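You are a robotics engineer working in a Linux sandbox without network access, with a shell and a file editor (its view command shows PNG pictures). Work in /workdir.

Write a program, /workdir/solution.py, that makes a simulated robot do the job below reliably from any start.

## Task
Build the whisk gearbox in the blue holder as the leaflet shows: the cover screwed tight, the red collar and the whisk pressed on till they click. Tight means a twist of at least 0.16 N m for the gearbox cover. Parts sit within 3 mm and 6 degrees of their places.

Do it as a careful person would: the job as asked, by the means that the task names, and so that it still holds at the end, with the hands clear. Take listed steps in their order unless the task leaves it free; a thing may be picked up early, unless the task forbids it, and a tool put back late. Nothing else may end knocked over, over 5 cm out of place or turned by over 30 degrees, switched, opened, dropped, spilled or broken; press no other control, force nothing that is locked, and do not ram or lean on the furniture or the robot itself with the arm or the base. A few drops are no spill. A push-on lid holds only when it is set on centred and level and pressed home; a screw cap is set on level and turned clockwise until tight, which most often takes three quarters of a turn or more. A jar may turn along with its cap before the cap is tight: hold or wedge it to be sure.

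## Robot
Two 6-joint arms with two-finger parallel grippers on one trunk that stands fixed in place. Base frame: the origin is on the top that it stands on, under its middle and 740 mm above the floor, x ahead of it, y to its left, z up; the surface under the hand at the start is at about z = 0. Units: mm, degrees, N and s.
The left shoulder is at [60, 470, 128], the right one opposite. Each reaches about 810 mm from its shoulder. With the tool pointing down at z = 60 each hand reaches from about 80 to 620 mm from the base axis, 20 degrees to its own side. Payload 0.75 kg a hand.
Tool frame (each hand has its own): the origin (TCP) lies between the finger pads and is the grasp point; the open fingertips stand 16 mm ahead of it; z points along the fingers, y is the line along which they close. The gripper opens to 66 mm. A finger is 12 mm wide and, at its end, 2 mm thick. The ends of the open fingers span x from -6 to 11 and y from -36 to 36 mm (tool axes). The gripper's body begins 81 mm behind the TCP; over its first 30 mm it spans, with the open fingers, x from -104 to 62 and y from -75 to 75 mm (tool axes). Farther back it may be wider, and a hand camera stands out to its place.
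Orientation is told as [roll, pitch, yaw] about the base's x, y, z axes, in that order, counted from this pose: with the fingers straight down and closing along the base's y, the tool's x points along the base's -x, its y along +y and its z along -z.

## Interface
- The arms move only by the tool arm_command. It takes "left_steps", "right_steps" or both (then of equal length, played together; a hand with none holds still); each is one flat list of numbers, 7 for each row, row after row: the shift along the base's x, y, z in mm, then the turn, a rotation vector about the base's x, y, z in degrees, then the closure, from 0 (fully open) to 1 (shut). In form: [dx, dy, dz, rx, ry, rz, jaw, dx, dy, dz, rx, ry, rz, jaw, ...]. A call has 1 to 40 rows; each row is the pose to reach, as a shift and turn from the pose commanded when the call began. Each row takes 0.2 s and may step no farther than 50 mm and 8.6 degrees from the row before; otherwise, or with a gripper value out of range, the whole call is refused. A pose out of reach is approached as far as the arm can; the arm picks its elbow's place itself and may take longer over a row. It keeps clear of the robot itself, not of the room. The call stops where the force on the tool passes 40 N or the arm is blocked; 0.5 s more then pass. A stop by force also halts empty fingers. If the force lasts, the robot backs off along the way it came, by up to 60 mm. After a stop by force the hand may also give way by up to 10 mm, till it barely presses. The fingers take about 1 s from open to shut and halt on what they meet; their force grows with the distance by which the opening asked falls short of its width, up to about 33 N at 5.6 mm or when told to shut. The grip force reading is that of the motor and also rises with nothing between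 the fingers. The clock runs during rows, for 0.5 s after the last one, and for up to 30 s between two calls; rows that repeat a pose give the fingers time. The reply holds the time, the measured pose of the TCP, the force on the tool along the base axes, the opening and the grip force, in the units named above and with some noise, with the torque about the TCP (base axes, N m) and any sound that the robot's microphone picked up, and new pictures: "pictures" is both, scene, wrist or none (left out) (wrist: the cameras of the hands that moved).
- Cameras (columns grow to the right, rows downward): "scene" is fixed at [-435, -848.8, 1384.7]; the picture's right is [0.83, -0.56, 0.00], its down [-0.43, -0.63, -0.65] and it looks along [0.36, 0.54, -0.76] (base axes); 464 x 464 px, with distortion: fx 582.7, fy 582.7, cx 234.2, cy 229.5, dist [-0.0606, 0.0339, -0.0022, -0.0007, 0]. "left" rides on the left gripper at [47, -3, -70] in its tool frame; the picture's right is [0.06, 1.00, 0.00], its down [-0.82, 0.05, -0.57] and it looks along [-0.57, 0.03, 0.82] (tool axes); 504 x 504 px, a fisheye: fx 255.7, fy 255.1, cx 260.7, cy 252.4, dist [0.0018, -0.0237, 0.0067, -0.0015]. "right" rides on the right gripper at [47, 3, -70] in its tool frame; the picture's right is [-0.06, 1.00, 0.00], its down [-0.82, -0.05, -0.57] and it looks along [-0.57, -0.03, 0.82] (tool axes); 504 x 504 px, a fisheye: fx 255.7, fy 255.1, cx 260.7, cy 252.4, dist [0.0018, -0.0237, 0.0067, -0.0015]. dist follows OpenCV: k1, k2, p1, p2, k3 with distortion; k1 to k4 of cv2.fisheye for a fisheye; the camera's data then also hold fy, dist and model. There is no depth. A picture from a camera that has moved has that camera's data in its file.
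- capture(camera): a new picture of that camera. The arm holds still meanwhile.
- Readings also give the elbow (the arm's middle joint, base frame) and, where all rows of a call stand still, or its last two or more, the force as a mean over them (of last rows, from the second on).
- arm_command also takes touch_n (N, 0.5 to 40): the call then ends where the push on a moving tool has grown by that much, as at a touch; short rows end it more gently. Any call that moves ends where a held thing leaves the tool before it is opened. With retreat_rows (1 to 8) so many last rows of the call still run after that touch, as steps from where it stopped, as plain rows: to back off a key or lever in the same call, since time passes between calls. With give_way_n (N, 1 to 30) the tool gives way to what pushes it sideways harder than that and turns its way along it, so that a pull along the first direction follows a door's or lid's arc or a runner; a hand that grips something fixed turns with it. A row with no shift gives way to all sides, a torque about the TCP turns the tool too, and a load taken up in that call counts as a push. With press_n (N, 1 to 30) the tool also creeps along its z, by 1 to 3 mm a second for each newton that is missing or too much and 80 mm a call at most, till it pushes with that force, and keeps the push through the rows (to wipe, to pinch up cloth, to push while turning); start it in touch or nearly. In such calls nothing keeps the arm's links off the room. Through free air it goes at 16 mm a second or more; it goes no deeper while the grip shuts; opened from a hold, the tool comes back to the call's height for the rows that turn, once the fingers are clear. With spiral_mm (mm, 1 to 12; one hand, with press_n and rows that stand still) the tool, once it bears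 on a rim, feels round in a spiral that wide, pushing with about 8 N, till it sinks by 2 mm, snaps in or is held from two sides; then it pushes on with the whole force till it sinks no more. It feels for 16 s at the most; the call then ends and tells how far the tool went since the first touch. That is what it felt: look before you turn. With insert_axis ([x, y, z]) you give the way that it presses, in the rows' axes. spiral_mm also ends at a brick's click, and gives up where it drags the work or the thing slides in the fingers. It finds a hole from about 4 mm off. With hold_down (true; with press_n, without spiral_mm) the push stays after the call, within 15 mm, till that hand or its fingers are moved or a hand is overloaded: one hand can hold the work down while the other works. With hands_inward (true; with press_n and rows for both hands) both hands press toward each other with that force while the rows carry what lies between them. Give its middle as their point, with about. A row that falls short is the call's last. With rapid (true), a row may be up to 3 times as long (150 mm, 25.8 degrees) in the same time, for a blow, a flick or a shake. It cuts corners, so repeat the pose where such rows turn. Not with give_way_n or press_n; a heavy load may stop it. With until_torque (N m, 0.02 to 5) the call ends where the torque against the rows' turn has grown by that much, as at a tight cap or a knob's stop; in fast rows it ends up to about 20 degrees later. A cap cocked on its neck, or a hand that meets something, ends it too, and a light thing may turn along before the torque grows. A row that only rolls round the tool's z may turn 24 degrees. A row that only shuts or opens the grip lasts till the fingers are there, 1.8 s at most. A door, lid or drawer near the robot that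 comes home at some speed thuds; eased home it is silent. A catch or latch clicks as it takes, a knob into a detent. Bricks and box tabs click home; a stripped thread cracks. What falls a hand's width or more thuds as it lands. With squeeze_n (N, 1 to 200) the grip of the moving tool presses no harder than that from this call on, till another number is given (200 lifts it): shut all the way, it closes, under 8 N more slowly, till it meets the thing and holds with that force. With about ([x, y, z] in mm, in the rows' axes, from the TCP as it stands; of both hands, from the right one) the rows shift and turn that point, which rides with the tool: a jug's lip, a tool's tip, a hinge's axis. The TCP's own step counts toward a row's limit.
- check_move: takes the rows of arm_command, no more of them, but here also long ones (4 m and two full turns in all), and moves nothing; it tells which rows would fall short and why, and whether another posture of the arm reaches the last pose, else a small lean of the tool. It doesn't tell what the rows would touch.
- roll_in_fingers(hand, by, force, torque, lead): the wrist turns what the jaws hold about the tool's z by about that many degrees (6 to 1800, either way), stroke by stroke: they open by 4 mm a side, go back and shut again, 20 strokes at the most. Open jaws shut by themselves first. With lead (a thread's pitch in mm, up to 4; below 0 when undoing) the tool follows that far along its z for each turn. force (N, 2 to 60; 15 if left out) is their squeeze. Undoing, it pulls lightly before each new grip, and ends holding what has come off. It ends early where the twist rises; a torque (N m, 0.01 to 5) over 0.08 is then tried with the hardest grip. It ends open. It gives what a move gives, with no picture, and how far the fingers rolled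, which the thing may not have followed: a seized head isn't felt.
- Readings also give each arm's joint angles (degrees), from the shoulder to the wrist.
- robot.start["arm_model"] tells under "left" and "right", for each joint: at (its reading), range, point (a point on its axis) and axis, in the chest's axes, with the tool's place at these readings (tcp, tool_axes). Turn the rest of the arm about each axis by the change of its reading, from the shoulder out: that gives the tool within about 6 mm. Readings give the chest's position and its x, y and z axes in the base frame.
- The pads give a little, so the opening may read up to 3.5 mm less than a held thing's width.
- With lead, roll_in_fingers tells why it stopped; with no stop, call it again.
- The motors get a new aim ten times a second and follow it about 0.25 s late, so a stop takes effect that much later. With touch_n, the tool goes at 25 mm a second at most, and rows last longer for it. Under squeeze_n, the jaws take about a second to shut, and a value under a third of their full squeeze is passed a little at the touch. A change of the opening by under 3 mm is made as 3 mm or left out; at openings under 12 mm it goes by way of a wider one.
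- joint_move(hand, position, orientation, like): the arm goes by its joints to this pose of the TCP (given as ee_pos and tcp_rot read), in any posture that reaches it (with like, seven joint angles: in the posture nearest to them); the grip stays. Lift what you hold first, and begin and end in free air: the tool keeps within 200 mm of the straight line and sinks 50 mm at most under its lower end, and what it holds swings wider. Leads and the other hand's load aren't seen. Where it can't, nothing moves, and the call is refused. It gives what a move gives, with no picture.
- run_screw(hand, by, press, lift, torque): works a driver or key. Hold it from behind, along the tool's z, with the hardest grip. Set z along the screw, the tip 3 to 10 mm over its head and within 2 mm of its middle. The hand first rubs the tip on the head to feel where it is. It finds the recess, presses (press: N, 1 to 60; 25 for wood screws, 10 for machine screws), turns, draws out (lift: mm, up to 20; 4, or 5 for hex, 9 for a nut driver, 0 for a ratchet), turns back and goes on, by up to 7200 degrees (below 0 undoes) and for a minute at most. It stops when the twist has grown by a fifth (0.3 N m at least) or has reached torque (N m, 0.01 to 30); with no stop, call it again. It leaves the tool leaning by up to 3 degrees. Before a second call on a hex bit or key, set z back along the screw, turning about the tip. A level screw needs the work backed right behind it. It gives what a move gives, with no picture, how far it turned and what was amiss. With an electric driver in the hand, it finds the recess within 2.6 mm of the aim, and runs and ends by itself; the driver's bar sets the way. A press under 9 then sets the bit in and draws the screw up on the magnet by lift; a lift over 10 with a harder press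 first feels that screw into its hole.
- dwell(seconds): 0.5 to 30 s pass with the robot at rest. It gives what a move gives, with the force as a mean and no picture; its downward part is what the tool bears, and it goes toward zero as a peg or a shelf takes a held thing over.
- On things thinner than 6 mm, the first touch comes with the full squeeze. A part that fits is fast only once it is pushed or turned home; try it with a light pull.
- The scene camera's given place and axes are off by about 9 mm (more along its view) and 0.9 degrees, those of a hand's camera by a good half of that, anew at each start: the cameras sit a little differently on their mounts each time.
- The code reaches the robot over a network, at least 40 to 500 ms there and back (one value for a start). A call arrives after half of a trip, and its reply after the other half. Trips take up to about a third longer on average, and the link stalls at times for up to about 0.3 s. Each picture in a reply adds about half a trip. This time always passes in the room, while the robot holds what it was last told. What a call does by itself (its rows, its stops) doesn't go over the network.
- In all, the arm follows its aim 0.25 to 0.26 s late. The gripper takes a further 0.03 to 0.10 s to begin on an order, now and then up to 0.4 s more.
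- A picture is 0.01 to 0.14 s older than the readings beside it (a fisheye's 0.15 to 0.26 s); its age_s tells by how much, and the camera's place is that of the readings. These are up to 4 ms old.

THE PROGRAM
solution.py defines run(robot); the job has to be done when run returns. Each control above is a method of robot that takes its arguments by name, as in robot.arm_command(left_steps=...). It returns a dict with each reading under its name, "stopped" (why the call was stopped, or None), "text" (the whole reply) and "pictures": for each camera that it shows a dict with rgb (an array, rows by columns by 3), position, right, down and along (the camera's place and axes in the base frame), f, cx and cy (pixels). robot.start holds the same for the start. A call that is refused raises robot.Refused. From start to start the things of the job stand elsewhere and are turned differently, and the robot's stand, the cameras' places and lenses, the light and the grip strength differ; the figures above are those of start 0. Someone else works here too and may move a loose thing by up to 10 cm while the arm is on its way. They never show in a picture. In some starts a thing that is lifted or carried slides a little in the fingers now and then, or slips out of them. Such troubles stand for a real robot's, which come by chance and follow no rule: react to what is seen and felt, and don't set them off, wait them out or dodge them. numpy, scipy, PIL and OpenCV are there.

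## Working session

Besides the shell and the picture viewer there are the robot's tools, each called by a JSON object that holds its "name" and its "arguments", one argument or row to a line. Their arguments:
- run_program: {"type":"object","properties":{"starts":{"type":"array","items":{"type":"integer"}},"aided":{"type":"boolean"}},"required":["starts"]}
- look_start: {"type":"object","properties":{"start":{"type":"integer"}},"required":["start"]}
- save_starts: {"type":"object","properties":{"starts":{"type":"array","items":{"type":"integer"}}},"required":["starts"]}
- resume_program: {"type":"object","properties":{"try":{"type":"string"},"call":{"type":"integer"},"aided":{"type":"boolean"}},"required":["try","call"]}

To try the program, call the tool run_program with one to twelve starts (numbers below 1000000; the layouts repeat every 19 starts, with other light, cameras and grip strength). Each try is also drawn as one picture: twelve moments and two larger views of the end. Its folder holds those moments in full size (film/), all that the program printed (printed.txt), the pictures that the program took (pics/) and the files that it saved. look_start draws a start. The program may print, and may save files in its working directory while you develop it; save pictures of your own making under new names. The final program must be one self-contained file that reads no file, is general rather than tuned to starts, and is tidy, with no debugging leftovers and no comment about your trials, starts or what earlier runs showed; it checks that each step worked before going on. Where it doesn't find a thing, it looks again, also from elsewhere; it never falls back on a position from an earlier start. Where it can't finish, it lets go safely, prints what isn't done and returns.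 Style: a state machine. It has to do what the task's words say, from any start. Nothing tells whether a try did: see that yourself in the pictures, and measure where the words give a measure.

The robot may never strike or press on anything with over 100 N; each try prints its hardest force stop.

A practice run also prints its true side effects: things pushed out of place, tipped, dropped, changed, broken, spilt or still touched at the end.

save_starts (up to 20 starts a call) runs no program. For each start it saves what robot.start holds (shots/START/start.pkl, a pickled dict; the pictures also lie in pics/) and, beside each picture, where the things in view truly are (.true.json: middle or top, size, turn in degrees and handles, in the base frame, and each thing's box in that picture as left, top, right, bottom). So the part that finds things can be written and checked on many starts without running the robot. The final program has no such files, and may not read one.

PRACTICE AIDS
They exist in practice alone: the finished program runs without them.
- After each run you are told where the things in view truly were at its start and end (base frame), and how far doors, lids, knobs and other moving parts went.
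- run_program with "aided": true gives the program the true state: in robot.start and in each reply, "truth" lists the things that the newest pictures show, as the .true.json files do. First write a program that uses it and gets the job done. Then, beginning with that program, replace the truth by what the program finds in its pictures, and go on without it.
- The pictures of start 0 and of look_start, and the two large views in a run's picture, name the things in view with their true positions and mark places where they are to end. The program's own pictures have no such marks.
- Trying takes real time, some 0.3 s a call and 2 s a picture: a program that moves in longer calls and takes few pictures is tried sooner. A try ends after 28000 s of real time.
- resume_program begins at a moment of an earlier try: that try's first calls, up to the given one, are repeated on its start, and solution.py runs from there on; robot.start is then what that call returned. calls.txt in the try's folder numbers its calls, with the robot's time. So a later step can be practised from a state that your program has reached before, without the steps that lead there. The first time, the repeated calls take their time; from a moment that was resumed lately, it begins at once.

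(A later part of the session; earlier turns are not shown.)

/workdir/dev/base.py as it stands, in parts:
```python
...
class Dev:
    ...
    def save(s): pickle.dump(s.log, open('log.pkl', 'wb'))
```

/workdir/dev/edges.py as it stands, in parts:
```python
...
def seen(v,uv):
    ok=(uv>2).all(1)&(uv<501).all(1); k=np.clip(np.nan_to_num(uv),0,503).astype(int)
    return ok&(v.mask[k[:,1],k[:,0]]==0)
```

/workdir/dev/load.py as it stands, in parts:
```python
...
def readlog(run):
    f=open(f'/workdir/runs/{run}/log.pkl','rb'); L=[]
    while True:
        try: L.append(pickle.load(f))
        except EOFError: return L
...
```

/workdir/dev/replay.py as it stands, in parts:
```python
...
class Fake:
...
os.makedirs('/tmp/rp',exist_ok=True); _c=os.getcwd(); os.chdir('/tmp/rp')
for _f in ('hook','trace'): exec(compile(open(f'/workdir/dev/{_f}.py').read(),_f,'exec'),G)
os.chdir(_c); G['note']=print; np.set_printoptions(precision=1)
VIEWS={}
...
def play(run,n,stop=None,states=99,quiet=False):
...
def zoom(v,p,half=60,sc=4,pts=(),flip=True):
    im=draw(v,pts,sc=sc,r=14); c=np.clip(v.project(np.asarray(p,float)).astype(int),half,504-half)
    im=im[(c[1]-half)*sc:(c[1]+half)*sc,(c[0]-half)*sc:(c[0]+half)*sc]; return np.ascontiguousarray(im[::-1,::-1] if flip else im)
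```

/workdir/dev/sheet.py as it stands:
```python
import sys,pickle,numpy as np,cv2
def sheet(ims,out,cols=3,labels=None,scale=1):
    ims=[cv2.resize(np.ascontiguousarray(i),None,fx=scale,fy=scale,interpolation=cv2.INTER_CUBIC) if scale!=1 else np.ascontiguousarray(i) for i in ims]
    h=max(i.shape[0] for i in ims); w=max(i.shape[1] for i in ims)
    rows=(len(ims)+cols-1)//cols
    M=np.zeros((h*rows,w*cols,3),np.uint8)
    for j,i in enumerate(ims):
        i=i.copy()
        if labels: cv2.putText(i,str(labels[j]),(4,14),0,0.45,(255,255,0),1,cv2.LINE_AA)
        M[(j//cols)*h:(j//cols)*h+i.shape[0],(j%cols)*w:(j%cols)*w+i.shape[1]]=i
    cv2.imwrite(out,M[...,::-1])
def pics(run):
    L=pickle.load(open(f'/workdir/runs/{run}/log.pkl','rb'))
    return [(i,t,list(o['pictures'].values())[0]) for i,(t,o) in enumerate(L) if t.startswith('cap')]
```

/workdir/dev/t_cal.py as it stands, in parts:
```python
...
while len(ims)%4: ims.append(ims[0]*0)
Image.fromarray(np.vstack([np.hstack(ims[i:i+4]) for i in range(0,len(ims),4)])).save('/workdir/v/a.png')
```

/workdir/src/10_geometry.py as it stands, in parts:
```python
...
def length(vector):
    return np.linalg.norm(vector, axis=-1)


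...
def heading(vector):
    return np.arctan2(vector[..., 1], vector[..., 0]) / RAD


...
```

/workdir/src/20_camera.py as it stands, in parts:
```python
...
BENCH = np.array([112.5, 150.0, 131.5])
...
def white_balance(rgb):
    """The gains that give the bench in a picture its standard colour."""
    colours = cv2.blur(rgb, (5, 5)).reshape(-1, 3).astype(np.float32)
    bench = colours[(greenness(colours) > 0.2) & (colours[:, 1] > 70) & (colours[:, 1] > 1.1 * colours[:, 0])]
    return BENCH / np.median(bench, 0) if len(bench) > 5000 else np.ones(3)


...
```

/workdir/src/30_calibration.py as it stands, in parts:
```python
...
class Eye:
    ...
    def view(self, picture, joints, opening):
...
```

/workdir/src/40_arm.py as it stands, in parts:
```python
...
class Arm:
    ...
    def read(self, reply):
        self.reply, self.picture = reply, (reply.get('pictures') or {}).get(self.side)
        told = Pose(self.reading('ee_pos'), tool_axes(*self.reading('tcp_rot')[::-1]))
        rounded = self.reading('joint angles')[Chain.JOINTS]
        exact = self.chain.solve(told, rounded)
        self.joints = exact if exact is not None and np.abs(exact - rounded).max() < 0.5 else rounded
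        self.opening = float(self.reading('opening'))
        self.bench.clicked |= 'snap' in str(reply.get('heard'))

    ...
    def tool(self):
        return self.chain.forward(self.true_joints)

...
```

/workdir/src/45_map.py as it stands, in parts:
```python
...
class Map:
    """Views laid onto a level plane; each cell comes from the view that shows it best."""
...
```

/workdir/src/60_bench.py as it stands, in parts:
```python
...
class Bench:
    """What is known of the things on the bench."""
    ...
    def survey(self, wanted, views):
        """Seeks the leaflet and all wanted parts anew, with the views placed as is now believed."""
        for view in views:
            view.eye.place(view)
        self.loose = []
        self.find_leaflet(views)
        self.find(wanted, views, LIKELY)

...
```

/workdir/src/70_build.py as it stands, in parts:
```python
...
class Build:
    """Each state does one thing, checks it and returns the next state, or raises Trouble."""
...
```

```bash
cd /workdir; grep -h -E "(land|push_in) +wire" runs/03[0-3]_*/out.txt | sed -E 's/ +/ /g' | awk '{print}' | cut -c1-200 | sed -E 's/held\[[^]]*\]//; s/ t ?[0-9.]+ / /' 
```

```text
 466 land wire whisk r op 12.5 F[ 0.9 -0.4 5.2] miss[ 1.2 0.2 -7.3]  tilt0.5 TRUE[208, -53, 155] z85 tilt1 yaw180 stops so far: 1, the hardest at 47 N
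 339 land wire whisk r op 12.5 F[-0.9 -3.9 11.4] miss[ 1. 1. -0.7]  tilt1.3 TRUE[251, 9, 162] z93 tilt0 yaw-120 stops so far: 1, the hardest at 40 N
 347 land wire whisk r op 12.5 F[-1.8 -3.5 10.7] miss[ 0.7 1.7 -0.6]  tilt1.1 TRUE[250, 9, 162] z93 tilt0 yaw-120 stops so far: 1, the hardest at 40 N
 356 land wire whisk r op 12.5 F[1. 0.1 7.2] miss[ 0.4 1.4 -3.5]  tilt0.7 TRUE[250, 12, 159] z89 tilt1 yaw-119 stops so far: 1, the hardest at 40 N
 302 land wire whisk l op 12.3 F[0.4 1.5 9.7] miss[ 0.8 -2. -0.5]  tilt0.8 TRUE[252, 11, 162] z93 tilt1 yaw45 
 306 land wire whisk l op 12.3 F[1.9 1.1 9.3] miss[-0.3 -1.7 -0.8]  tilt1.0 TRUE[252, 13, 162] z92 tilt1 yaw45 
 312 land wire whisk l op 12.3 F[1.1 0.8 7.1] miss[ 0.6 -1.7 -3.8]  tilt0.5 TRUE[251, 9, 159] z89 tilt0 yaw45 
 329 land wire whisk r op 12.5 F[ 0.5 -1. 6.7] miss[ 1.1 1.6 -4. ]  tilt0.4 TRUE[248, 13, 159] z88 tilt2 yaw-77 
 330 push_in wire whisk r op 12.5 F[0. 1.4 9.5] miss[ 0.9 1.1 -6.6]  tilt0.9 TRUE[247, 12, 157] z86 tilt2 yaw-77 
 342 land wire whisk r op 12.2 F[-2.4 -2.6 11.7] miss[-0. 1. 0.1]  tilt1.0 TRUE[197, -39, 162] z92 tilt1 yaw-25 
 346 land wire whisk r op 12.2 F[-0.9 -2.4 11.4] miss[-0.1 0.5 0.2]  tilt0.9 TRUE[198, -41, 162] z92 tilt1 yaw-30 
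 350 land wire whisk r op 12.2 F[-0.8 -3.3 12.7] miss[0.3 1.3 0.2]  tilt0.8 TRUE[196, -38, 162] z92 tilt1 yaw-22 
 354 land wire whisk r op 12.2 F[-1.5 -3.5 12. ] miss[ 0.2 0.1 -0.2]  tilt0.5 TRUE[199, -39, 162] z92 tilt2 yaw-34 
 358 land wire whisk r op 12.2 F[ 0.9 -1.7 11.3] miss[ 0.4 0.2 -0. ]  tilt1.0 TRUE[196, -37, 162] z92 tilt1 yaw-18 
 377 land wire whisk r op 12.2 F[-0.3 -1.4 8.4] miss[ 0.4 1.3 -3.6]  tilt0.4 TRUE[200, -37, 159] z89 tilt1 yaw-75 
 378 push_in wire whisk r op 12.2 F[-1.5 -4.8 6. ] miss[ 0.6 0.4 -5.4]  tilt0.7 TRUE[200, -37, 157] z87 tilt1 yaw-75 
 395 land wire whisk r op 12.3 F[ 0. -1.1 16.1] miss[0.4 1.3 4.3]  tilt1.3 TRUE[200, -42, 166] z95 tilt4 yaw-10 
 398 land wire whisk r op 12.3 F[-2.1 -4.9 16.7] miss[-0.8 1. 5.1]  tilt1.0 TRUE[200, -40, 166] z94 tilt5 yaw-11 
 401 land wire whisk r op 12.4 F[ 1.6 0.3 12.1] miss[-2.9 1.9 0.2]  tilt0.8 TRUE[191, -38, 161] z88 tilt11 yaw0 
 405 land wire whisk r op 12.3 F[-7. -6.2 11.1] miss[-5.2 4. 0.5]  tilt0.9 TRUE[182, -31, 159] z85 tilt28 yaw-10 
 428 land wire whisk r op 12.3 F[4. 3.1 8.2] miss[-0.6 -1.7 -5.7]  tilt0.5 TRUE[198, -41, 157] z87 tilt1 yaw15 
 429 push_in wire whisk r op 12.3 F[-3.8 -7.7 8.3] miss[-0.3 -0.4 -6. ]  tilt0.6 TRUE[198, -39, 157] z87 tilt1 yaw15 
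 325 land wire whisk l op 12.6 F[ 0.4 -0.4 8.3] miss[-0.3 -0.7 -4. ]  tilt0.8 TRUE[150, 108, 159] z88 tilt2 yaw44 
 326 push_in wire whisk l op 12.6 F[ 4. -1.4 10.4] miss[-0.1 -0.7 -6.4]  tilt1.1 TRUE[149, 107, 156] z85 tilt2 yaw44 
 342 land wire whisk r op 12.5 F[ 1.3 0. 10.6] miss[-0.2 0.3 -0.8]  tilt0.6 TRUE[248, 11, 162] z92 tilt1 yaw-14 
 348 land wire whisk r op 12.5 F[-9.5 -9.6 8.9] miss[-0.1 1. -0.7]  tilt0.8 TRUE[248, 10, 162] z92 tilt1 yaw-18 
 352 land wire whisk r op 12.5 F[ 7.7 6.6 11.9] miss[-0.2 0.3 -0.7]  tilt1.4 TRUE[246, 9, 162] z92 tilt1 yaw-10 
 359 land wire whisk r op 12.5 F[-1.6 -2.6 7. ] miss[-0.4 0.2 -4.1]  tilt0.4 TRUE[249, 10, 159] z89 tilt1 yaw-22 
 360 push_in wire whisk r op 12.5 F[-3.6 -5.2 10.7] miss[ 0.1 1. -7.1]  tilt0.7 TRUE[250, 10, 156] z87 tilt1 yaw-22 
 337 land wire whisk r op 12.2 F[ 0.5 -0.3 9.1] miss[ 0.1 1. -5.9]  tilt0.3 TRUE[198, -39, 157] z87 tilt1 yaw45 
 338 push_in wire whisk r op 12.2 F[7.3 8.5 6.1] miss[-0.1 0.9 -5.9]  tilt0.5 TRUE[197, -40, 157] z87 tilt1 yaw45 
 331 land wire whisk l op 12.5 F[ 2.7 -1.7 6.5] miss[ 0.6 0.2 -5.6]  tilt0.4 TRUE[248, 8, 157] z87 tilt2 yaw48 
 332 push_in wire whisk l op 12.5 F[ 1.7 -0.1 9.6] miss[ 0.7 -0.1 -6.3]  tilt0.7 TRUE[248, 8, 157] z86 tilt2 yaw48 
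 321 land wire whisk r op 12.7 F[-2.3 -4.1 8. ] miss[ 0.2 0.5 -3.9]  tilt0.3 TRUE[199, -39, 159] z89 tilt0 yaw-162 
 323 push_in wire whisk r op 12.7 F[-2.6 -6.8 15.1] miss[ 0.2 1.4 -7.5]  tilt1.0 TRUE[199, -39, 155] z85 tilt1 yaw-162 
 368 land wire whisk l op 12.4 F[-0.1 -0.1 7.4] miss[ 0.7 -1.6 -4.2]  tilt0.2 TRUE[251, 9, 159] z89 tilt0 yaw59 
 369 push_in wire whisk l op 12.4 F[ 1.5 -1.7 9.8] miss[ 0.4 -0.8 -5.9]  tilt0.9 TRUE[252, 10, 157] z87 tilt1 yaw59 
 368 land wire whisk r op 12.3 F[0.2 0.2 7.7] miss[-0.7 0.1 -3.8]  tilt0.7 TRUE[150, 10, 159] z89 tilt1 yaw6 
 369 push_in wire whisk r op 12.3 F[-0.6 -2.4 11.4] miss[-0.9 0.5 -6.1]  tilt0.7 TRUE[150, 10, 157] z87 tilt1 yaw6 
 325 land wire whisk r op 12.5 F[2.3 0.7 7.1] miss[-0.9 0.4 -4. ]  tilt0.3 TRUE[249, 11, 159] z89 tilt1 yaw-11 
 326 push_in wire whisk r op 12.5 F[-2.3 -2.9 6.4] miss[-0.6 0.9 -5.6]  tilt1.2 TRUE[249, 11, 157] z87 tilt1 yaw-11 
 306 land wire whisk l op 12.5 F[-4. 2.7 9.3] miss[-0.5 -0.6 -1.9]  tilt0.7 TRUE[248, 8, 162] z92 tilt1 yaw30 
 308 push_in wire whisk l op 12.5 F[ 0. 1.8 15.2] miss[ 0.2 -1.8 -2. ]  tilt1.2 TRUE[249, 7, 162] z92 tilt0 yaw30 
 315 land wire whisk l op 12.5 F[-6.3 8.2 5.8] miss[ 0.4 -0.7 -4.1]  tilt0.2 TRUE[249, 8, 159] z89 tilt1 yaw26 
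 317 push_in wire whisk l op 12.5 F[-6.8 8. 12.6] miss[ 0.4 -0.8 -6.9]  tilt1.1 TRUE[250, 9, 156] z86 tilt1 yaw25 
 369 land wire whisk l op 12.4 F[-1.1 0.5 7.3] miss[-0.2 -0.8 -5.2]  tilt0.5 TRUE[250, 9, 157] z88 tilt0 yaw29 
 371 push_in wire whisk l op 12.4 F[-5.3 5.1 13.3] miss[-0. -1.2 -4.9]  tilt0.8 TRUE[251, 9, 156] z86 tilt0 yaw29 
 311 land wire whisk l op 12.5 F[0. 1.6 8.7] miss[ 0.4 -1.4 -4. ]  tilt0.6 TRUE[251, 10, 159] z88 tilt1 yaw-77 
 312 push_in wire whisk l op 12.5 F[ 0.4 2.2 11.9] miss[ 0.1 -1. -5.8]  tilt0.4 TRUE[251, 10, 156] z86 tilt1 yaw-77 
 344 land wire whisk l op 12.2 F[-4.6 4.2 6.2] miss[ 0.4 -0.5 -3.6]  tilt0.3 TRUE[250, 60, 157] z87 tilt1 yaw46 
 346 push_in wire whisk l op 12.2 F[ 3.5 -2.3 14.8] miss[ 0.6 -1.1 -7.4]  tilt1.7 TRUE[250, 60, 155] z86 tilt1 yaw46 
 314 land wire whisk r op 12.4 F[ 1.6 -0.7 12.6] miss[-1. 1.8 0.2]  tilt0.9 TRUE[247, 13, 162] z92 tilt1 yaw-48 
 317 land wire whisk r op 12.4 F[0.6 0.6 8.3] miss[ 0.1 0.8 -4.6]  tilt0.7 TRUE[249, 11, 157] z87 tilt1 yaw-52 
 318 push_in wire whisk r op 12.4 F[-6.2 -9.3 10.2] miss[ 0.3 1.2 -5.7]  tilt0.7 TRUE[249, 12, 156] z86 tilt1 yaw-52 
 330 land wire whisk r op 12.3 F[-6. -7.6 8.1] miss[ 0.6 1.3 -3.7]  tilt0.4 TRUE[150, 12, 158] z88 tilt2 yaw-105 
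 332 push_in wire whisk r op 12.3 F[ 1.1 2.3 14.3] miss[ 0.4 1.5 -5.8]  tilt1.0 TRUE[149, 12, 156] z86 tilt1 yaw-106 
```

```bash
cd /workdir; cat > /tmp/a.py <<'E'
import sys; sys.path.insert(0,'/workdir/dev')
from replay import *
L=readlog('033_start54')
R=Fake(L,0,20)
b=Build(R)
_m=Map.match
def m(self,looks,yaws,least=0.8):
    o=_m(self,looks,yaws,least); print('   ',R.n,looks[-1],o[0].p,round(heading(o[0].R[:,0])),round(o[1],2)); return o
Map.match=m
Bench.survey=lambda *a:None
try: b.survey()
except Done: pass
ims=[]
for n,v in VIEWS.items():
    im=np.clip(v.rgb,0,255).astype(np.uint8)[::-1,::-1].copy(); cv2.putText(im,str(n),(5,15),0,.5,(255,255,0)); ims.append(cv2.resize(im,(380,380)))
while len(ims)%4: ims.append(ims[0]*0)
from PIL import Image
Image.fromarray(np.vstack([np.hstack(ims[i:i+4]) for i in range(0,len(ims),4)])).save('/workdir/v/a.png')
print([a.eye.gains for a in b.arms])
E
python /tmp/a.py | grep -v "'dark'"
```

```text
    0 ('pale', 17, 63) [ 357. -104.    0.] -8 0.87
    0 ('blue', 104, 110) [216. 181.   0.] -12 0.98
    0 ('pale', 104, 110) [537.  67.   0.] 28 0.68
    0 ('pale', 17, 63) [ 426. -470.    0.] 0 0.17
    0 ('blue', 104, 110) [348. 142.   0.] -8 0.08
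    0 ('pale', 104, 110) [ 291. -419.    0.] 20 0.14
    2 ('pale', 17, 63) [372. -86.   0.] -4 0.93
    2 ('blue', 104, 110) [231. 193.   0.] -8 0.86
    2 ('pale', 104, 110) [498. 121.   0.] 20 0.49
    4 ('pale', 17, 63) [372. -14.   0.] 44 0.25
    4 ('blue', 104, 110) [216. 145.   0.] 0 0.12
    4 ('pale', 104, 110) [ 297. -125.    0.] -12 0.17
    6 ('pale', 17, 63) [30. 10.  0.] 44 0.73
    6 ('blue', 104, 110) [219. 184.   0.] -8 0.98
    6 ('pale', 104, 110) [543. 133.   0.] 44 0.57
    8 ('pale', 17, 63) [ -51. -140.    0.] 0 0.56
    8 ('blue', 104, 110) [  36. -263.    0.] -4 0.24
    8 ('pale', 104, 110) [  39. -182.    0.] 0 0.45
    12 ('pale', 17, 63) [369. -65.   0.] 0 0.88
    12 ('blue', 104, 110) [258. -14.   0.] 36 0.38
    12 ('pale', 104, 110) [ 270. -320.    0.] 24 0.83
    14 ('pale', 17, 63) [ 333. -251.    0.] 20 0.76
    14 ('blue', 104, 110) [318. -68.   0.] -28 0.28
    14 ('pale', 104, 110) [ 288. -305.    0.] -44 0.59
    18 ('pale', 17, 63) [381. -80.   0.] -8 0.13
    18 ('blue', 104, 110) [186.  67.   0.] 28 0.05
    18 ('pale', 104, 110) [543.  19.   0.] -40 0.09
    20 ('pale', 17, 63) [ 102. -140.    0.] 20 0.19
    20 ('blue', 104, 110) [183.  70.   0.] 4 0.1
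    20 ('pale', 104, 110) [ 213. -143.    0.] 24 0.11
[array([1.3, 1.3, 1.3]), array([1., 1., 1.])]
```

View /workdir/v/a.png

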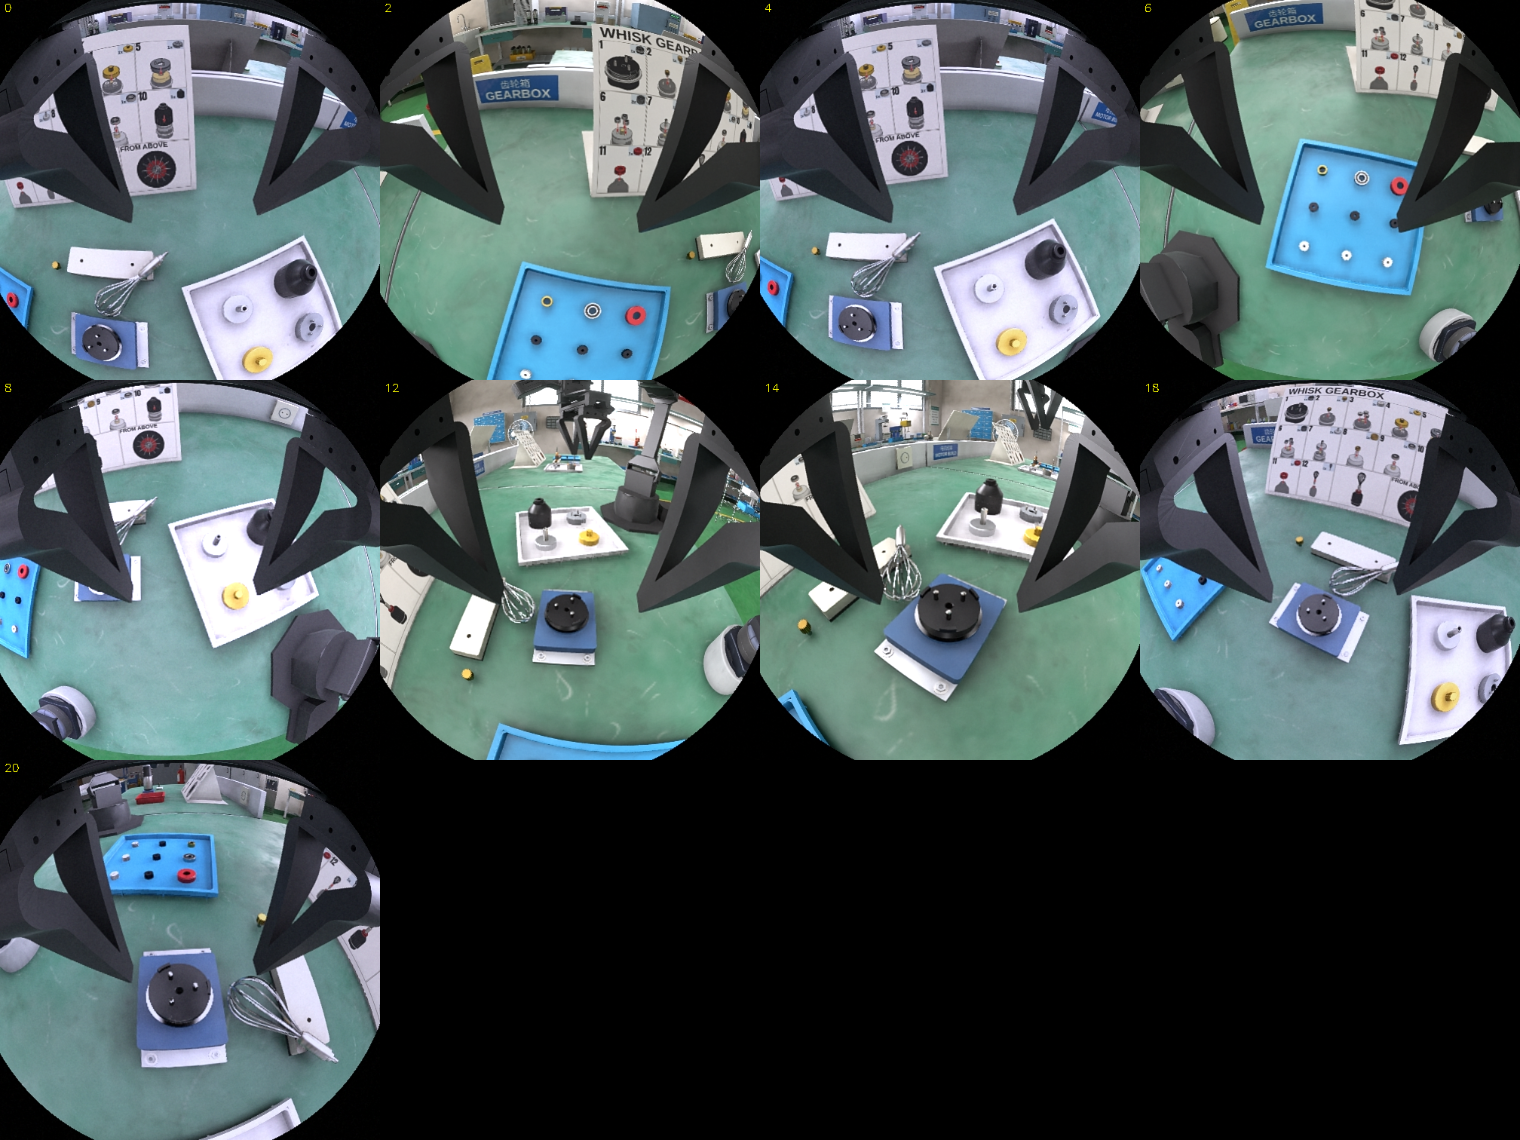

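```bash
cd /workdir; cat > /tmp/a.py <<'E'
import sys; sys.path.insert(0,'/workdir/dev')
from replay import *
np.set_printoptions(precision=2)
L=readlog('033_start54')
R=Fake(L,0,20)
b=Build(R)
print([a.eye.gains for a in b.arms])
a=b.arms[1]; v=a.eye.view(a.picture,a.joints,a.opening)
M=Map([v],18,3.0)
from PIL import Image
ims=[np.clip(M.rgb,0,255)]+[np.repeat(M.kinds[k][...,None]*255*M.seen[...,None],3,-1) for k in ('bare','blue','pale')]
Image.fromarray(np.hstack(ims).astype(np.uint8)).save('/workdir/v/a.png')
rgb=L[0][2]['pictures']['right']['rgb']
for name,(r,c) in dict(bench=(150,200),tray=(90,170),holder=(50,390)).items(): print(name,rgb[r,c],v.rgb[r,c])
print(white_balance(rgb), white_balance(rgb*a.eye.gains))
E
python /tmp/a.py
```

```text
[array([1.28, 1.3 , 1.34]), array([1., 1., 1.])]
bench [ 88 122 122] [ 88. 122. 122.]
tray [224 223 255] [224. 223. 255.]
holder [62 61 73] [62. 61. 73.]
[1. 1. 1.] [1. 1. 1.]
```

View /workdir/v/a.png

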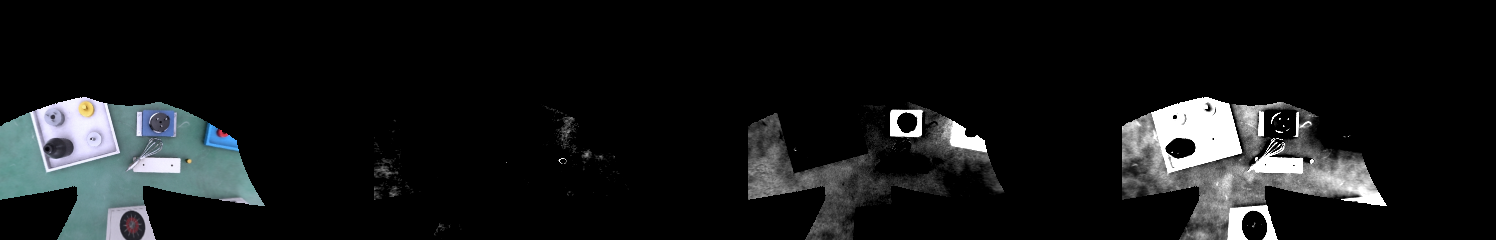

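```bash
cd /workdir; ls shots | wc -l; cat dev/load.py; cat > /tmp/a.py <<'E'
import sys; sys.path.insert(0,'/workdir/dev')
from load import *
np.set_printoptions(precision=2,suppress=True)
def wb(rgb):
    colours = cv2.blur(rgb, (5, 5)).reshape(-1, 3).astype(np.float32)
    red, green, blue = colours.T
    bench = colours[(green > 60) & (green > 1.15 * red) & (blue < 1.12 * green)& (blue > 0.65 * green)]
    return BENCH / np.median(bench, 0), len(bench)
S=[(f.split('/')[-2],pickle.load(open(f,'rb'))) for f in sorted(glob.glob('/workdir/shots/*/start.pkl'))]
S+=[(os.path.basename(r),readlog(os.path.basename(r))[0][2]) for r in sorted(glob.glob('/workdir/runs/033*'))]
for n,s in S:
    o=[]
    for h in ('left','right'):
        rgb=s['pictures'][h]['rgb']; g,c=wb(rgb); m=BENCH/g
        o.append(f'{white_balance(rgb)} {g} n{c} r/g {m[0]/m[1]:.2f} b/g {m[2]/m[1]:.2f}')
    print(n,*o)
E
python /tmp/a.py
```

```text
25
import glob,sys,pickle,os,json
sys.path.insert(0,'/workdir/dev')
for _f in sorted(glob.glob('/workdir/src/*.py')): exec(compile(open(_f).read(),_f,'exec'),globals())
from sheet import sheet
np.set_printoptions(precision=2,suppress=True,linewidth=200)
def u8(a): return np.clip(a,0,255).astype(np.uint8)
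def draw(v,P,col=(255,255,0),sc=1,im=None,r=12):
    im=cv2.resize(u8(v.rgb),None,fx=sc,fy=sc,interpolation=cv2.INTER_CUBIC) if im is None else im
    if len(P):
        for u in v.project(np.asarray(P,float)): cv2.circle(im,tuple(int(k) for k in np.round(((u+.5)*sc-.5)*16)),r,col,-1,cv2.LINE_AA,4)
    return im
def rect(v,c,u,w,half,res,step=5,gamma=1):
    "rectified picture of the plane through c with axes u (right), w (up)"
    g=np.arange(-half,half,res); B,A=np.meshgrid(-g,g,indexing='ij')
    uv=v.project(np.array(c,float)+A[...,None]*u+B[...,None]*w).astype(np.float32)
    im=cv2.remap(u8(v.rgb),uv[...,0],uv[...,1],cv2.INTER_CUBIC); im=(255*(im/255.)**gamma).astype(np.uint8)
    if step:
        for x in np.arange(-(half//step)*step,half-res,step):
            k=int(round((x+half)/res)); col=(0,255,255) if x else (255,0,0); im[k,::6]=col; im[::6,k]=col
    return im
def readlog(run):
    f=open(f'/workdir/runs/{run}/log.pkl','rb'); L=[]
    while True:
        try: L.append(pickle.load(f))
        except EOFError: return L
def told(s,h): return Pose(s[h+'_ee_pos'],tool_axes(*s[h+'_tcp_rot'][::-1]))
def joints_of(C,s,h): 
    q=np.array(s[h+'_joint angles'])[Chain.JOINTS]; e=C.solve(told(s,h),q); return q if e is None else e
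def torques(C,s,h,q):
    p,P,A=C.links(q); return np.cross(A,(p.p-P)/1000)@np.array(s[h+'_force'])+A@np.array(s[h+'_wrist_torque'])
0 [1.07 1.11 1.21] [1.08 1.1  1.2 ] n65096 r/g 0.76 b/g 0.81 [0.93 1.01 1.08] [0.95 1.   1.08] n66313 r/g 0.79 b/g 0.81
1 [0.97 1.03 1.11] [0.98 1.03 1.11] n72740 r/g 0.79 b/g 0.81 [0.8  0.84 0.9 ] [0.81 0.84 0.9 ] n73596 r/g 0.78 b/g 0.82
10 [0.99 1.01 1.01] [1.01 1.03 1.04] n66311 r/g 0.77 b/g 0.88 [1.22 1.18 1.14] [1.22 1.18 1.14] n73098 r/g 0.72 b/g 0.91
1000 [0.65 0.68 0.68] [0.64 0.66 0.65] n103472 r/g 0.77 b/g 0.88 [0.81 0.93 0.98] [0.83 0.89 0.95] n38892 r/g 0.81 b/g 0.83
11 [0.88 0.9  0.95] [0.87 0.87 0.92] n99482 r/g 0.75 b/g 0.83 [1.2  1.27 1.36] [1.22 1.29 1.37] n53848 r/g 0.79 b/g 0.83
12 [0.95 0.94 0.91] [0.94 0.93 0.9 ] n95931 r/g 0.75 b/g 0.91 [1.1  1.09 1.05] [1.1  1.1  1.05] n67939 r/g 0.75 b/g 0.92
13 [1.   1.13 1.23] [1.   1.12 1.22] n59987 r/g 0.84 b/g 0.81 [1.   1.08 1.14] [1.   1.07 1.14] n68927 r/g 0.81 b/g 0.82
14 [1.03 1.04 1.02] [1.03 1.04 1.01] n69483 r/g 0.76 b/g 0.90 [1.   1.   0.99] [1. 1. 1.] n80435 r/g 0.75 b/g 0.88
15 [0.76 0.78 0.78] [0.77 0.75 0.76] n93913 r/g 0.73 b/g 0.87 [0.91 0.94 0.96] [0.92 0.94 0.96] n70447 r/g 0.77 b/g 0.86
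16 [0.98 1.02 1.11] [0.98 1.02 1.1 ] n68492 r/g 0.78 b/g 0.82 [0.93 0.99 1.01] [0.94 0.99 1.01] n75938 r/g 0.79 b/g 0.86
17 [0.96 0.95 0.91] [0.97 0.96 0.91] n75897 r/g 0.74 b/g 0.92 [0.98 0.94 0.91] [0.98 0.94 0.91] n126304 r/g 0.72 b/g 0.91
18 [1.31 1.25 1.22] [1.36 1.3  1.25] n67310 r/g 0.72 b/g 0.91 [1.34 1.34 1.37] [1.37 1.39 1.4 ] n62076 r/g 0.76 b/g 0.87
19 [0.88 0.89 0.96] [0.88 0.87 0.94] n80008 r/g 0.74 b/g 0.81 [0.99 0.99 1.07] [0.99 1.   1.08] n82942 r/g 0.76 b/g 0.81
2 [0.94 1.   1.01] [0.94 1.01 1.02] n70695 r/g 0.81 b/g 0.87 [1.01 1.09 1.11] [1.01 1.09 1.11] n61593 r/g 0.80 b/g 0.86
20 [0.76 0.79 0.83] [0.77 0.77 0.81] n87816 r/g 0.75 b/g 0.84 [1.   1.03 1.11] [1.   1.03 1.11] n69931 r/g 0.77 b/g 0.82
21 [1.02 0.93 0.87] [1.01 0.93 0.86] n80203 r/g 0.69 b/g 0.95 [0.96 0.91 0.86] [0.97 0.92 0.87] n72698 r/g 0.71 b/g 0.93
3 [1.29 1.27 1.29] [1.31 1.28 1.29] n74816 r/g 0.74 b/g 0.87 [1.25 1.28 1.3 ] [1.26 1.29 1.31] n68920 r/g 0.77 b/g 0.86
38 [1.22 1.16 1.17] [1.25 1.17 1.18] n66170 r/g 0.70 b/g 0.87 [0.97 0.95 0.95] [0.98 0.95 0.95] n76516 r/g 0.73 b/g 0.88
4 [0.92 0.94 0.97] [0.92 0.94 0.96] n78585 r/g 0.76 b/g 0.86 [1.04 1.06 1.11] [1.05 1.06 1.11] n73069 r/g 0.75 b/g 0.83
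5 [0.87 0.93 0.99] [0.88 0.93 1.  ] n76524 r/g 0.80 b/g 0.82 [1.07 1.13 1.23] [1.08 1.13 1.23] n73704 r/g 0.78 b/g 0.80
54321 [1.   1.   1.09] [1.01 1.   1.09] n75853 r/g 0.74 b/g 0.81 [1.21 1.26 1.4 ] [1.22 1.27 1.41] n69274 r/g 0.78 b/g 0.79
6 [1.03 1.01 1.03] [1.04 1.01 1.02] n70567 r/g 0.72 b/g 0.87 [1.17 1.12 1.11] [1.18 1.12 1.12] n71100 r/g 0.71 b/g 0.87
7 [0.89 0.9  0.95] [0.9  0.9  0.95] n68988 r/g 0.75 b/g 0.83 [1.   1.01 1.06] [1.01 1.01 1.06] n71761 r/g 0.74 b/g 0.83
8 [1.03 1.03 1.02] [1.04 1.03 1.02] n76167 r/g 0.74 b/g 0.88 [1.05 1.01 1.  ] [1.06 1.01 1.  ] n75012 r/g 0.72 b/g 0.89
9 [1.   0.96 0.96] [1.   0.96 0.95] n85330 r/g 0.71 b/g 0.88 [1.11 1.09 1.1 ] [1.11 1.09 1.1 ] n80077 r/g 0.74 b/g 0.88
033_start39 [1.28 1.15 1.09] [1.29 1.16 1.1 ] n73576 r/g 0.67 b/g 0.93 [1.34 1.2  1.14] [1.34 1.21 1.14] n85227 r/g 0.68 b/g 0.93
033_start41 [1.15 1.16 1.17] [1.16 1.16 1.17] n70567 r/g 0.75 b/g 0.87 [1.21 1.24 1.33] [1.22 1.24 1.33] n66005 r/g 0.76 b/g 0.82
033_start42 [1.15 1.17 1.24] [1.15 1.16 1.23] n62211 r/g 0.76 b/g 0.83 [1.04 1.03 1.04] [1.05 1.03 1.05] n68471 r/g 0.74 b/g 0.86
033_start43 [0.89 0.91 0.91] [0.89 0.88 0.88] n90936 r/g 0.75 b/g 0.88 [1.24 1.32 1.38] [1.24 1.32 1.38] n73254 r/g 0.80 b/g 0.83
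033_start47 [0.94 0.93 0.93] [0.9  0.89 0.88] n89475 r/g 0.74 b/g 0.89 [1.07 1.08 1.09] [1.08 1.08 1.09] n73688 r/g 0.75 b/g 0.87
033_start48 [1.25 1.22 1.25] [1.28 1.24 1.26] n62647 r/g 0.73 b/g 0.86 [1.1  1.11 1.13] [1.11 1.11 1.13] n65458 r/g 0.75 b/g 0.86
033_start49 [1.15 1.11 1.15] [1.16 1.11 1.15] n77855 r/g 0.72 b/g 0.84 [1.16 1.15 1.23] [1.18 1.17 1.23] n56295 r/g 0.74 b/g 0.84
033_start50 [0.87 0.87 0.9 ] [0.89 0.85 0.88] n94903 r/g 0.72 b/g 0.85 [1.03 1.05 1.11] [1.03 1.05 1.11] n77147 r/g 0.76 b/g 0.83
033_start51 [1.06 1.14 1.22] [1.06 1.13 1.21] n68926 r/g 0.80 b/g 0.82 [1.07 1.18 1.3 ] [1.09 1.19 1.31] n59779 r/g 0.82 b/g 0.79
033_start54 [1.28 1.3  1.34] [1.29 1.3  1.34] n72860 r/g 0.76 b/g 0.85 [1. 1. 1.] [1.09 1.08 0.95] n78047 r/g 0.74 b/g 1.00
033_start56 [0.91 0.99 0.99] [0.91 0.97 0.97] n54641 r/g 0.80 b/g 0.88 [1.02 1.09 1.12] [1.02 1.09 1.11] n60688 r/g 0.80 b/g 0.86
033_start57 [1.28 1.29 1.41] [1.31 1.32 1.41] n64223 r/g 0.75 b/g 0.82 [1.1  1.12 1.21] [1.11 1.13 1.21] n68615 r/g 0.76 b/g 0.82
```

```bash
cd /workdir; ls runs | wc -l; grep -E "TROUBLE" runs/0[23]*/out.txt | sed -E 's/^runs\///; s/\/out.txt:/ /' | grep -E "left the|not where|lies on|tilted" | cut -c1-170 | awk '{k=$1" "$5" "$7" "$8; if(!(k in s)){s[k]=1; print}}' | head -80
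```

```text
80
024_start0 58 TROUBLE in release stopped in row 5 (left hand): the held thing left the tool; the commanded pose is now the measured one
032_start11 222 TROUBLE in aim the brass bush has tilted in the fingers
032_start6 100 TROUBLE in aim the yellow bell gear has tilted in the fingers
033_start39 109 TROUBLE in approach the pin deck is not where it was seen presence0.02 NO
033_start41 352 TROUBLE in approach the wire whisk is not where it was seen presence0.23 NO
033_start43 338 TROUBLE in press stopped in row 3 (right hand): the held thing left the tool; the commanded pose is now the measured one
033_start47 327 TROUBLE in press stopped in row 3 (left hand): the held thing left the tool; the commanded pose is now the measured one
033_start49 321 TROUBLE in press stopped in row 3 (left hand): the held thing left the tool; the commanded pose is now the measured one
033_start54 176 TROUBLE in approach the pin deck is not where it was seen presence0.05 NO
033_start56 345 TROUBLE in press stopped in row 3 (left hand): the held thing left the tool; the commanded pose is now the measured one
033_start57 24 TROUBLE in approach the brass pinion is not where it was seen presence0.01 NO
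033_start57 414 TROUBLE in aim the yellow bell gear has tilted in the fingers
```

```bash
cd /workdir; ls runs | tr '\n' ' '; ls runs/033_start57 | grep -v state_; tail -5 runs/033_start57/printed.txt | cut -c1-300
```

```text
002_start11 003_start4 004_start5 006_start5 007_start24 007_start5 008_start24 008_start5 009_start5 010_start5 011_start24 011_start5 012_start1 012_start5 013_start24 013_start5 014_start0 014_start1 014_start2 014_start3 014_start4 014_start5 014_start6 014_start7 014_start8 014_start9 015_start0 015_start16 015_start5 016_start1 016_start5 017_start0 017_start16 017_start5 018_start5 019_start17 020_start0 020_start16 020_start17 020_start5 021_start0 022_start0 023_start0 024_start0 025_start0 026_start0 027_start0 028_start0 029_start0 030_start4 031_start1 031_start11 031_start17 031_start2 031_start3 031_start4 032_start10 032_start11 032_start12 032_start13 032_start14 032_start15 032_start17 032_start2 032_start4 032_start6 032_start7 032_start8 033_start39 033_start41 033_start42 033_start43 033_start47 033_start48 033_start49 033_start50 033_start51 033_start54 033_start56 033_start57 calls.txt
film
film.png
log.pkl
moves.txt
out.txt
pics
printed.txt
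solution.py
Trouble: the yellow bell gear does not go on
Trouble: the yellow bell gear does not go on
Trouble: the yellow bell gear has tilted in the fingers
Trouble: the yellow bell gear has tilted in the fingers
Not done: set the yellow bell gear, set the pin deck, set the black planet gear, set the black planet gear, set the black planet gear, set the spindle gear, set the brass bush, set the spindle bearing, set the gearbox cover, set the nose collar, set the wire whisk
```

```bash
cd /workdir; cat > /tmp/a.py <<'E'
import sys; sys.path.insert(0,'/workdir/dev')
from load import *
# jumps of loose things (moved by someone) in all aided runs
for r in sorted(glob.glob('/workdir/runs/03*')+glob.glob('/workdir/runs/02[5-9]*')):
    run=os.path.basename(r)
    try: L=readlog(run)
    except Exception as e: continue
    if L[0][2]['clock']>0: continue
    last={}; out=[]
    for n,(_,k,o) in enumerate(L):
        if 'left_ee_pos' not in o: continue
        T=[t for t in o.get('truth') or [] if 'planet' not in t['name']]
        for t in T:
            c=np.array(t['centre'],float); nm=t['name']
            if nm in last and t['foot_top_z'][0]<25 and last[nm][1]<25 and length(c-last[nm][0])>12 and min(length(c-o['left_ee_pos']),length(c-o['right_ee_pos']))>40: out.append(f"{n}:{nm[:12]} d{length(c-last[nm][0]):.0f} t{t['tilt']}")
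            last[nm]=(c,t['foot_top_z'][0])
    print(run,len(L),out[:6])
E
python /tmp/a.py
```

```text
031_start1 527 ['390:wire whisk d41 t103']
031_start11 128 ['22:brass pinion d51 t102']
031_start17 471 []
031_start2 504 []
031_start3 464 []
031_start4 452 ['42:wire whisk d23 t107', '70:wire whisk d12 t94', '105:yellow bell  d40 t0']
032_start10 900 ['24:brass pinion d68 t90']
032_start11 528 ['35:wire whisk d20 t81', '119:pin deck d73 t0']
032_start12 204 []
032_start13 402 []
032_start14 395 ['198:spindle gear d86 t0']
032_start15 684 []
032_start17 340 []
032_start2 377 []
032_start4 295 ['124:yellow bell  d30 t0']
032_start6 576 []
032_start7 350 []
032_start8 743 []
033_start39 338 ['109:pin deck d58 t0']
033_start41 385 []
033_start42 385 []
033_start43 359 []
033_start47 342 []
033_start48 504 ['372:gear base d13 t0', '384:gear base d274 t90', '385:wire whisk d19 t90', '385:gear base d12 t104']
033_start49 336 []
033_start50 365 []
033_start51 336 []
033_start54 385 []
033_start56 358 []
033_start57 591 ['24:brass pinion d72 t180']
```

```bash
cd /workdir; cat > /tmp/a.py <<'E'
import sys; sys.path.insert(0,'/workdir/dev')
from replay import *
from PIL import Image
ims=[]
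def grab(run,n,stop,P):
    VIEWS.clear(); b=play(run,n,stop,quiet=True)
    for k,v in VIEWS.items():
        p=P(b,v,k)
        if p is None: continue
        im=zoom(v,p,40,4); cv2.putText(im,f'{run[4:]} {k}',(5,15),0,.5,(255,255,0)); ims.append(im)
grab('033_start57',25,35,lambda b,v,k: [484.5,243,5] if k<=32 else v.tool([0,0,15]))
grab('033_start54',20,27,lambda b,v,k: [361.8,6.9,12] if k<=25 else v.tool([0,0,15]))
while len(ims)%5: ims.append(ims[0]*0)
Image.fromarray(np.vstack([np.hstack(ims[i:i+5]) for i in range(0,len(ims),5)])).save('/workdir/v/a.png')
E
python /tmp/a.py
```

```text
(no output)
```

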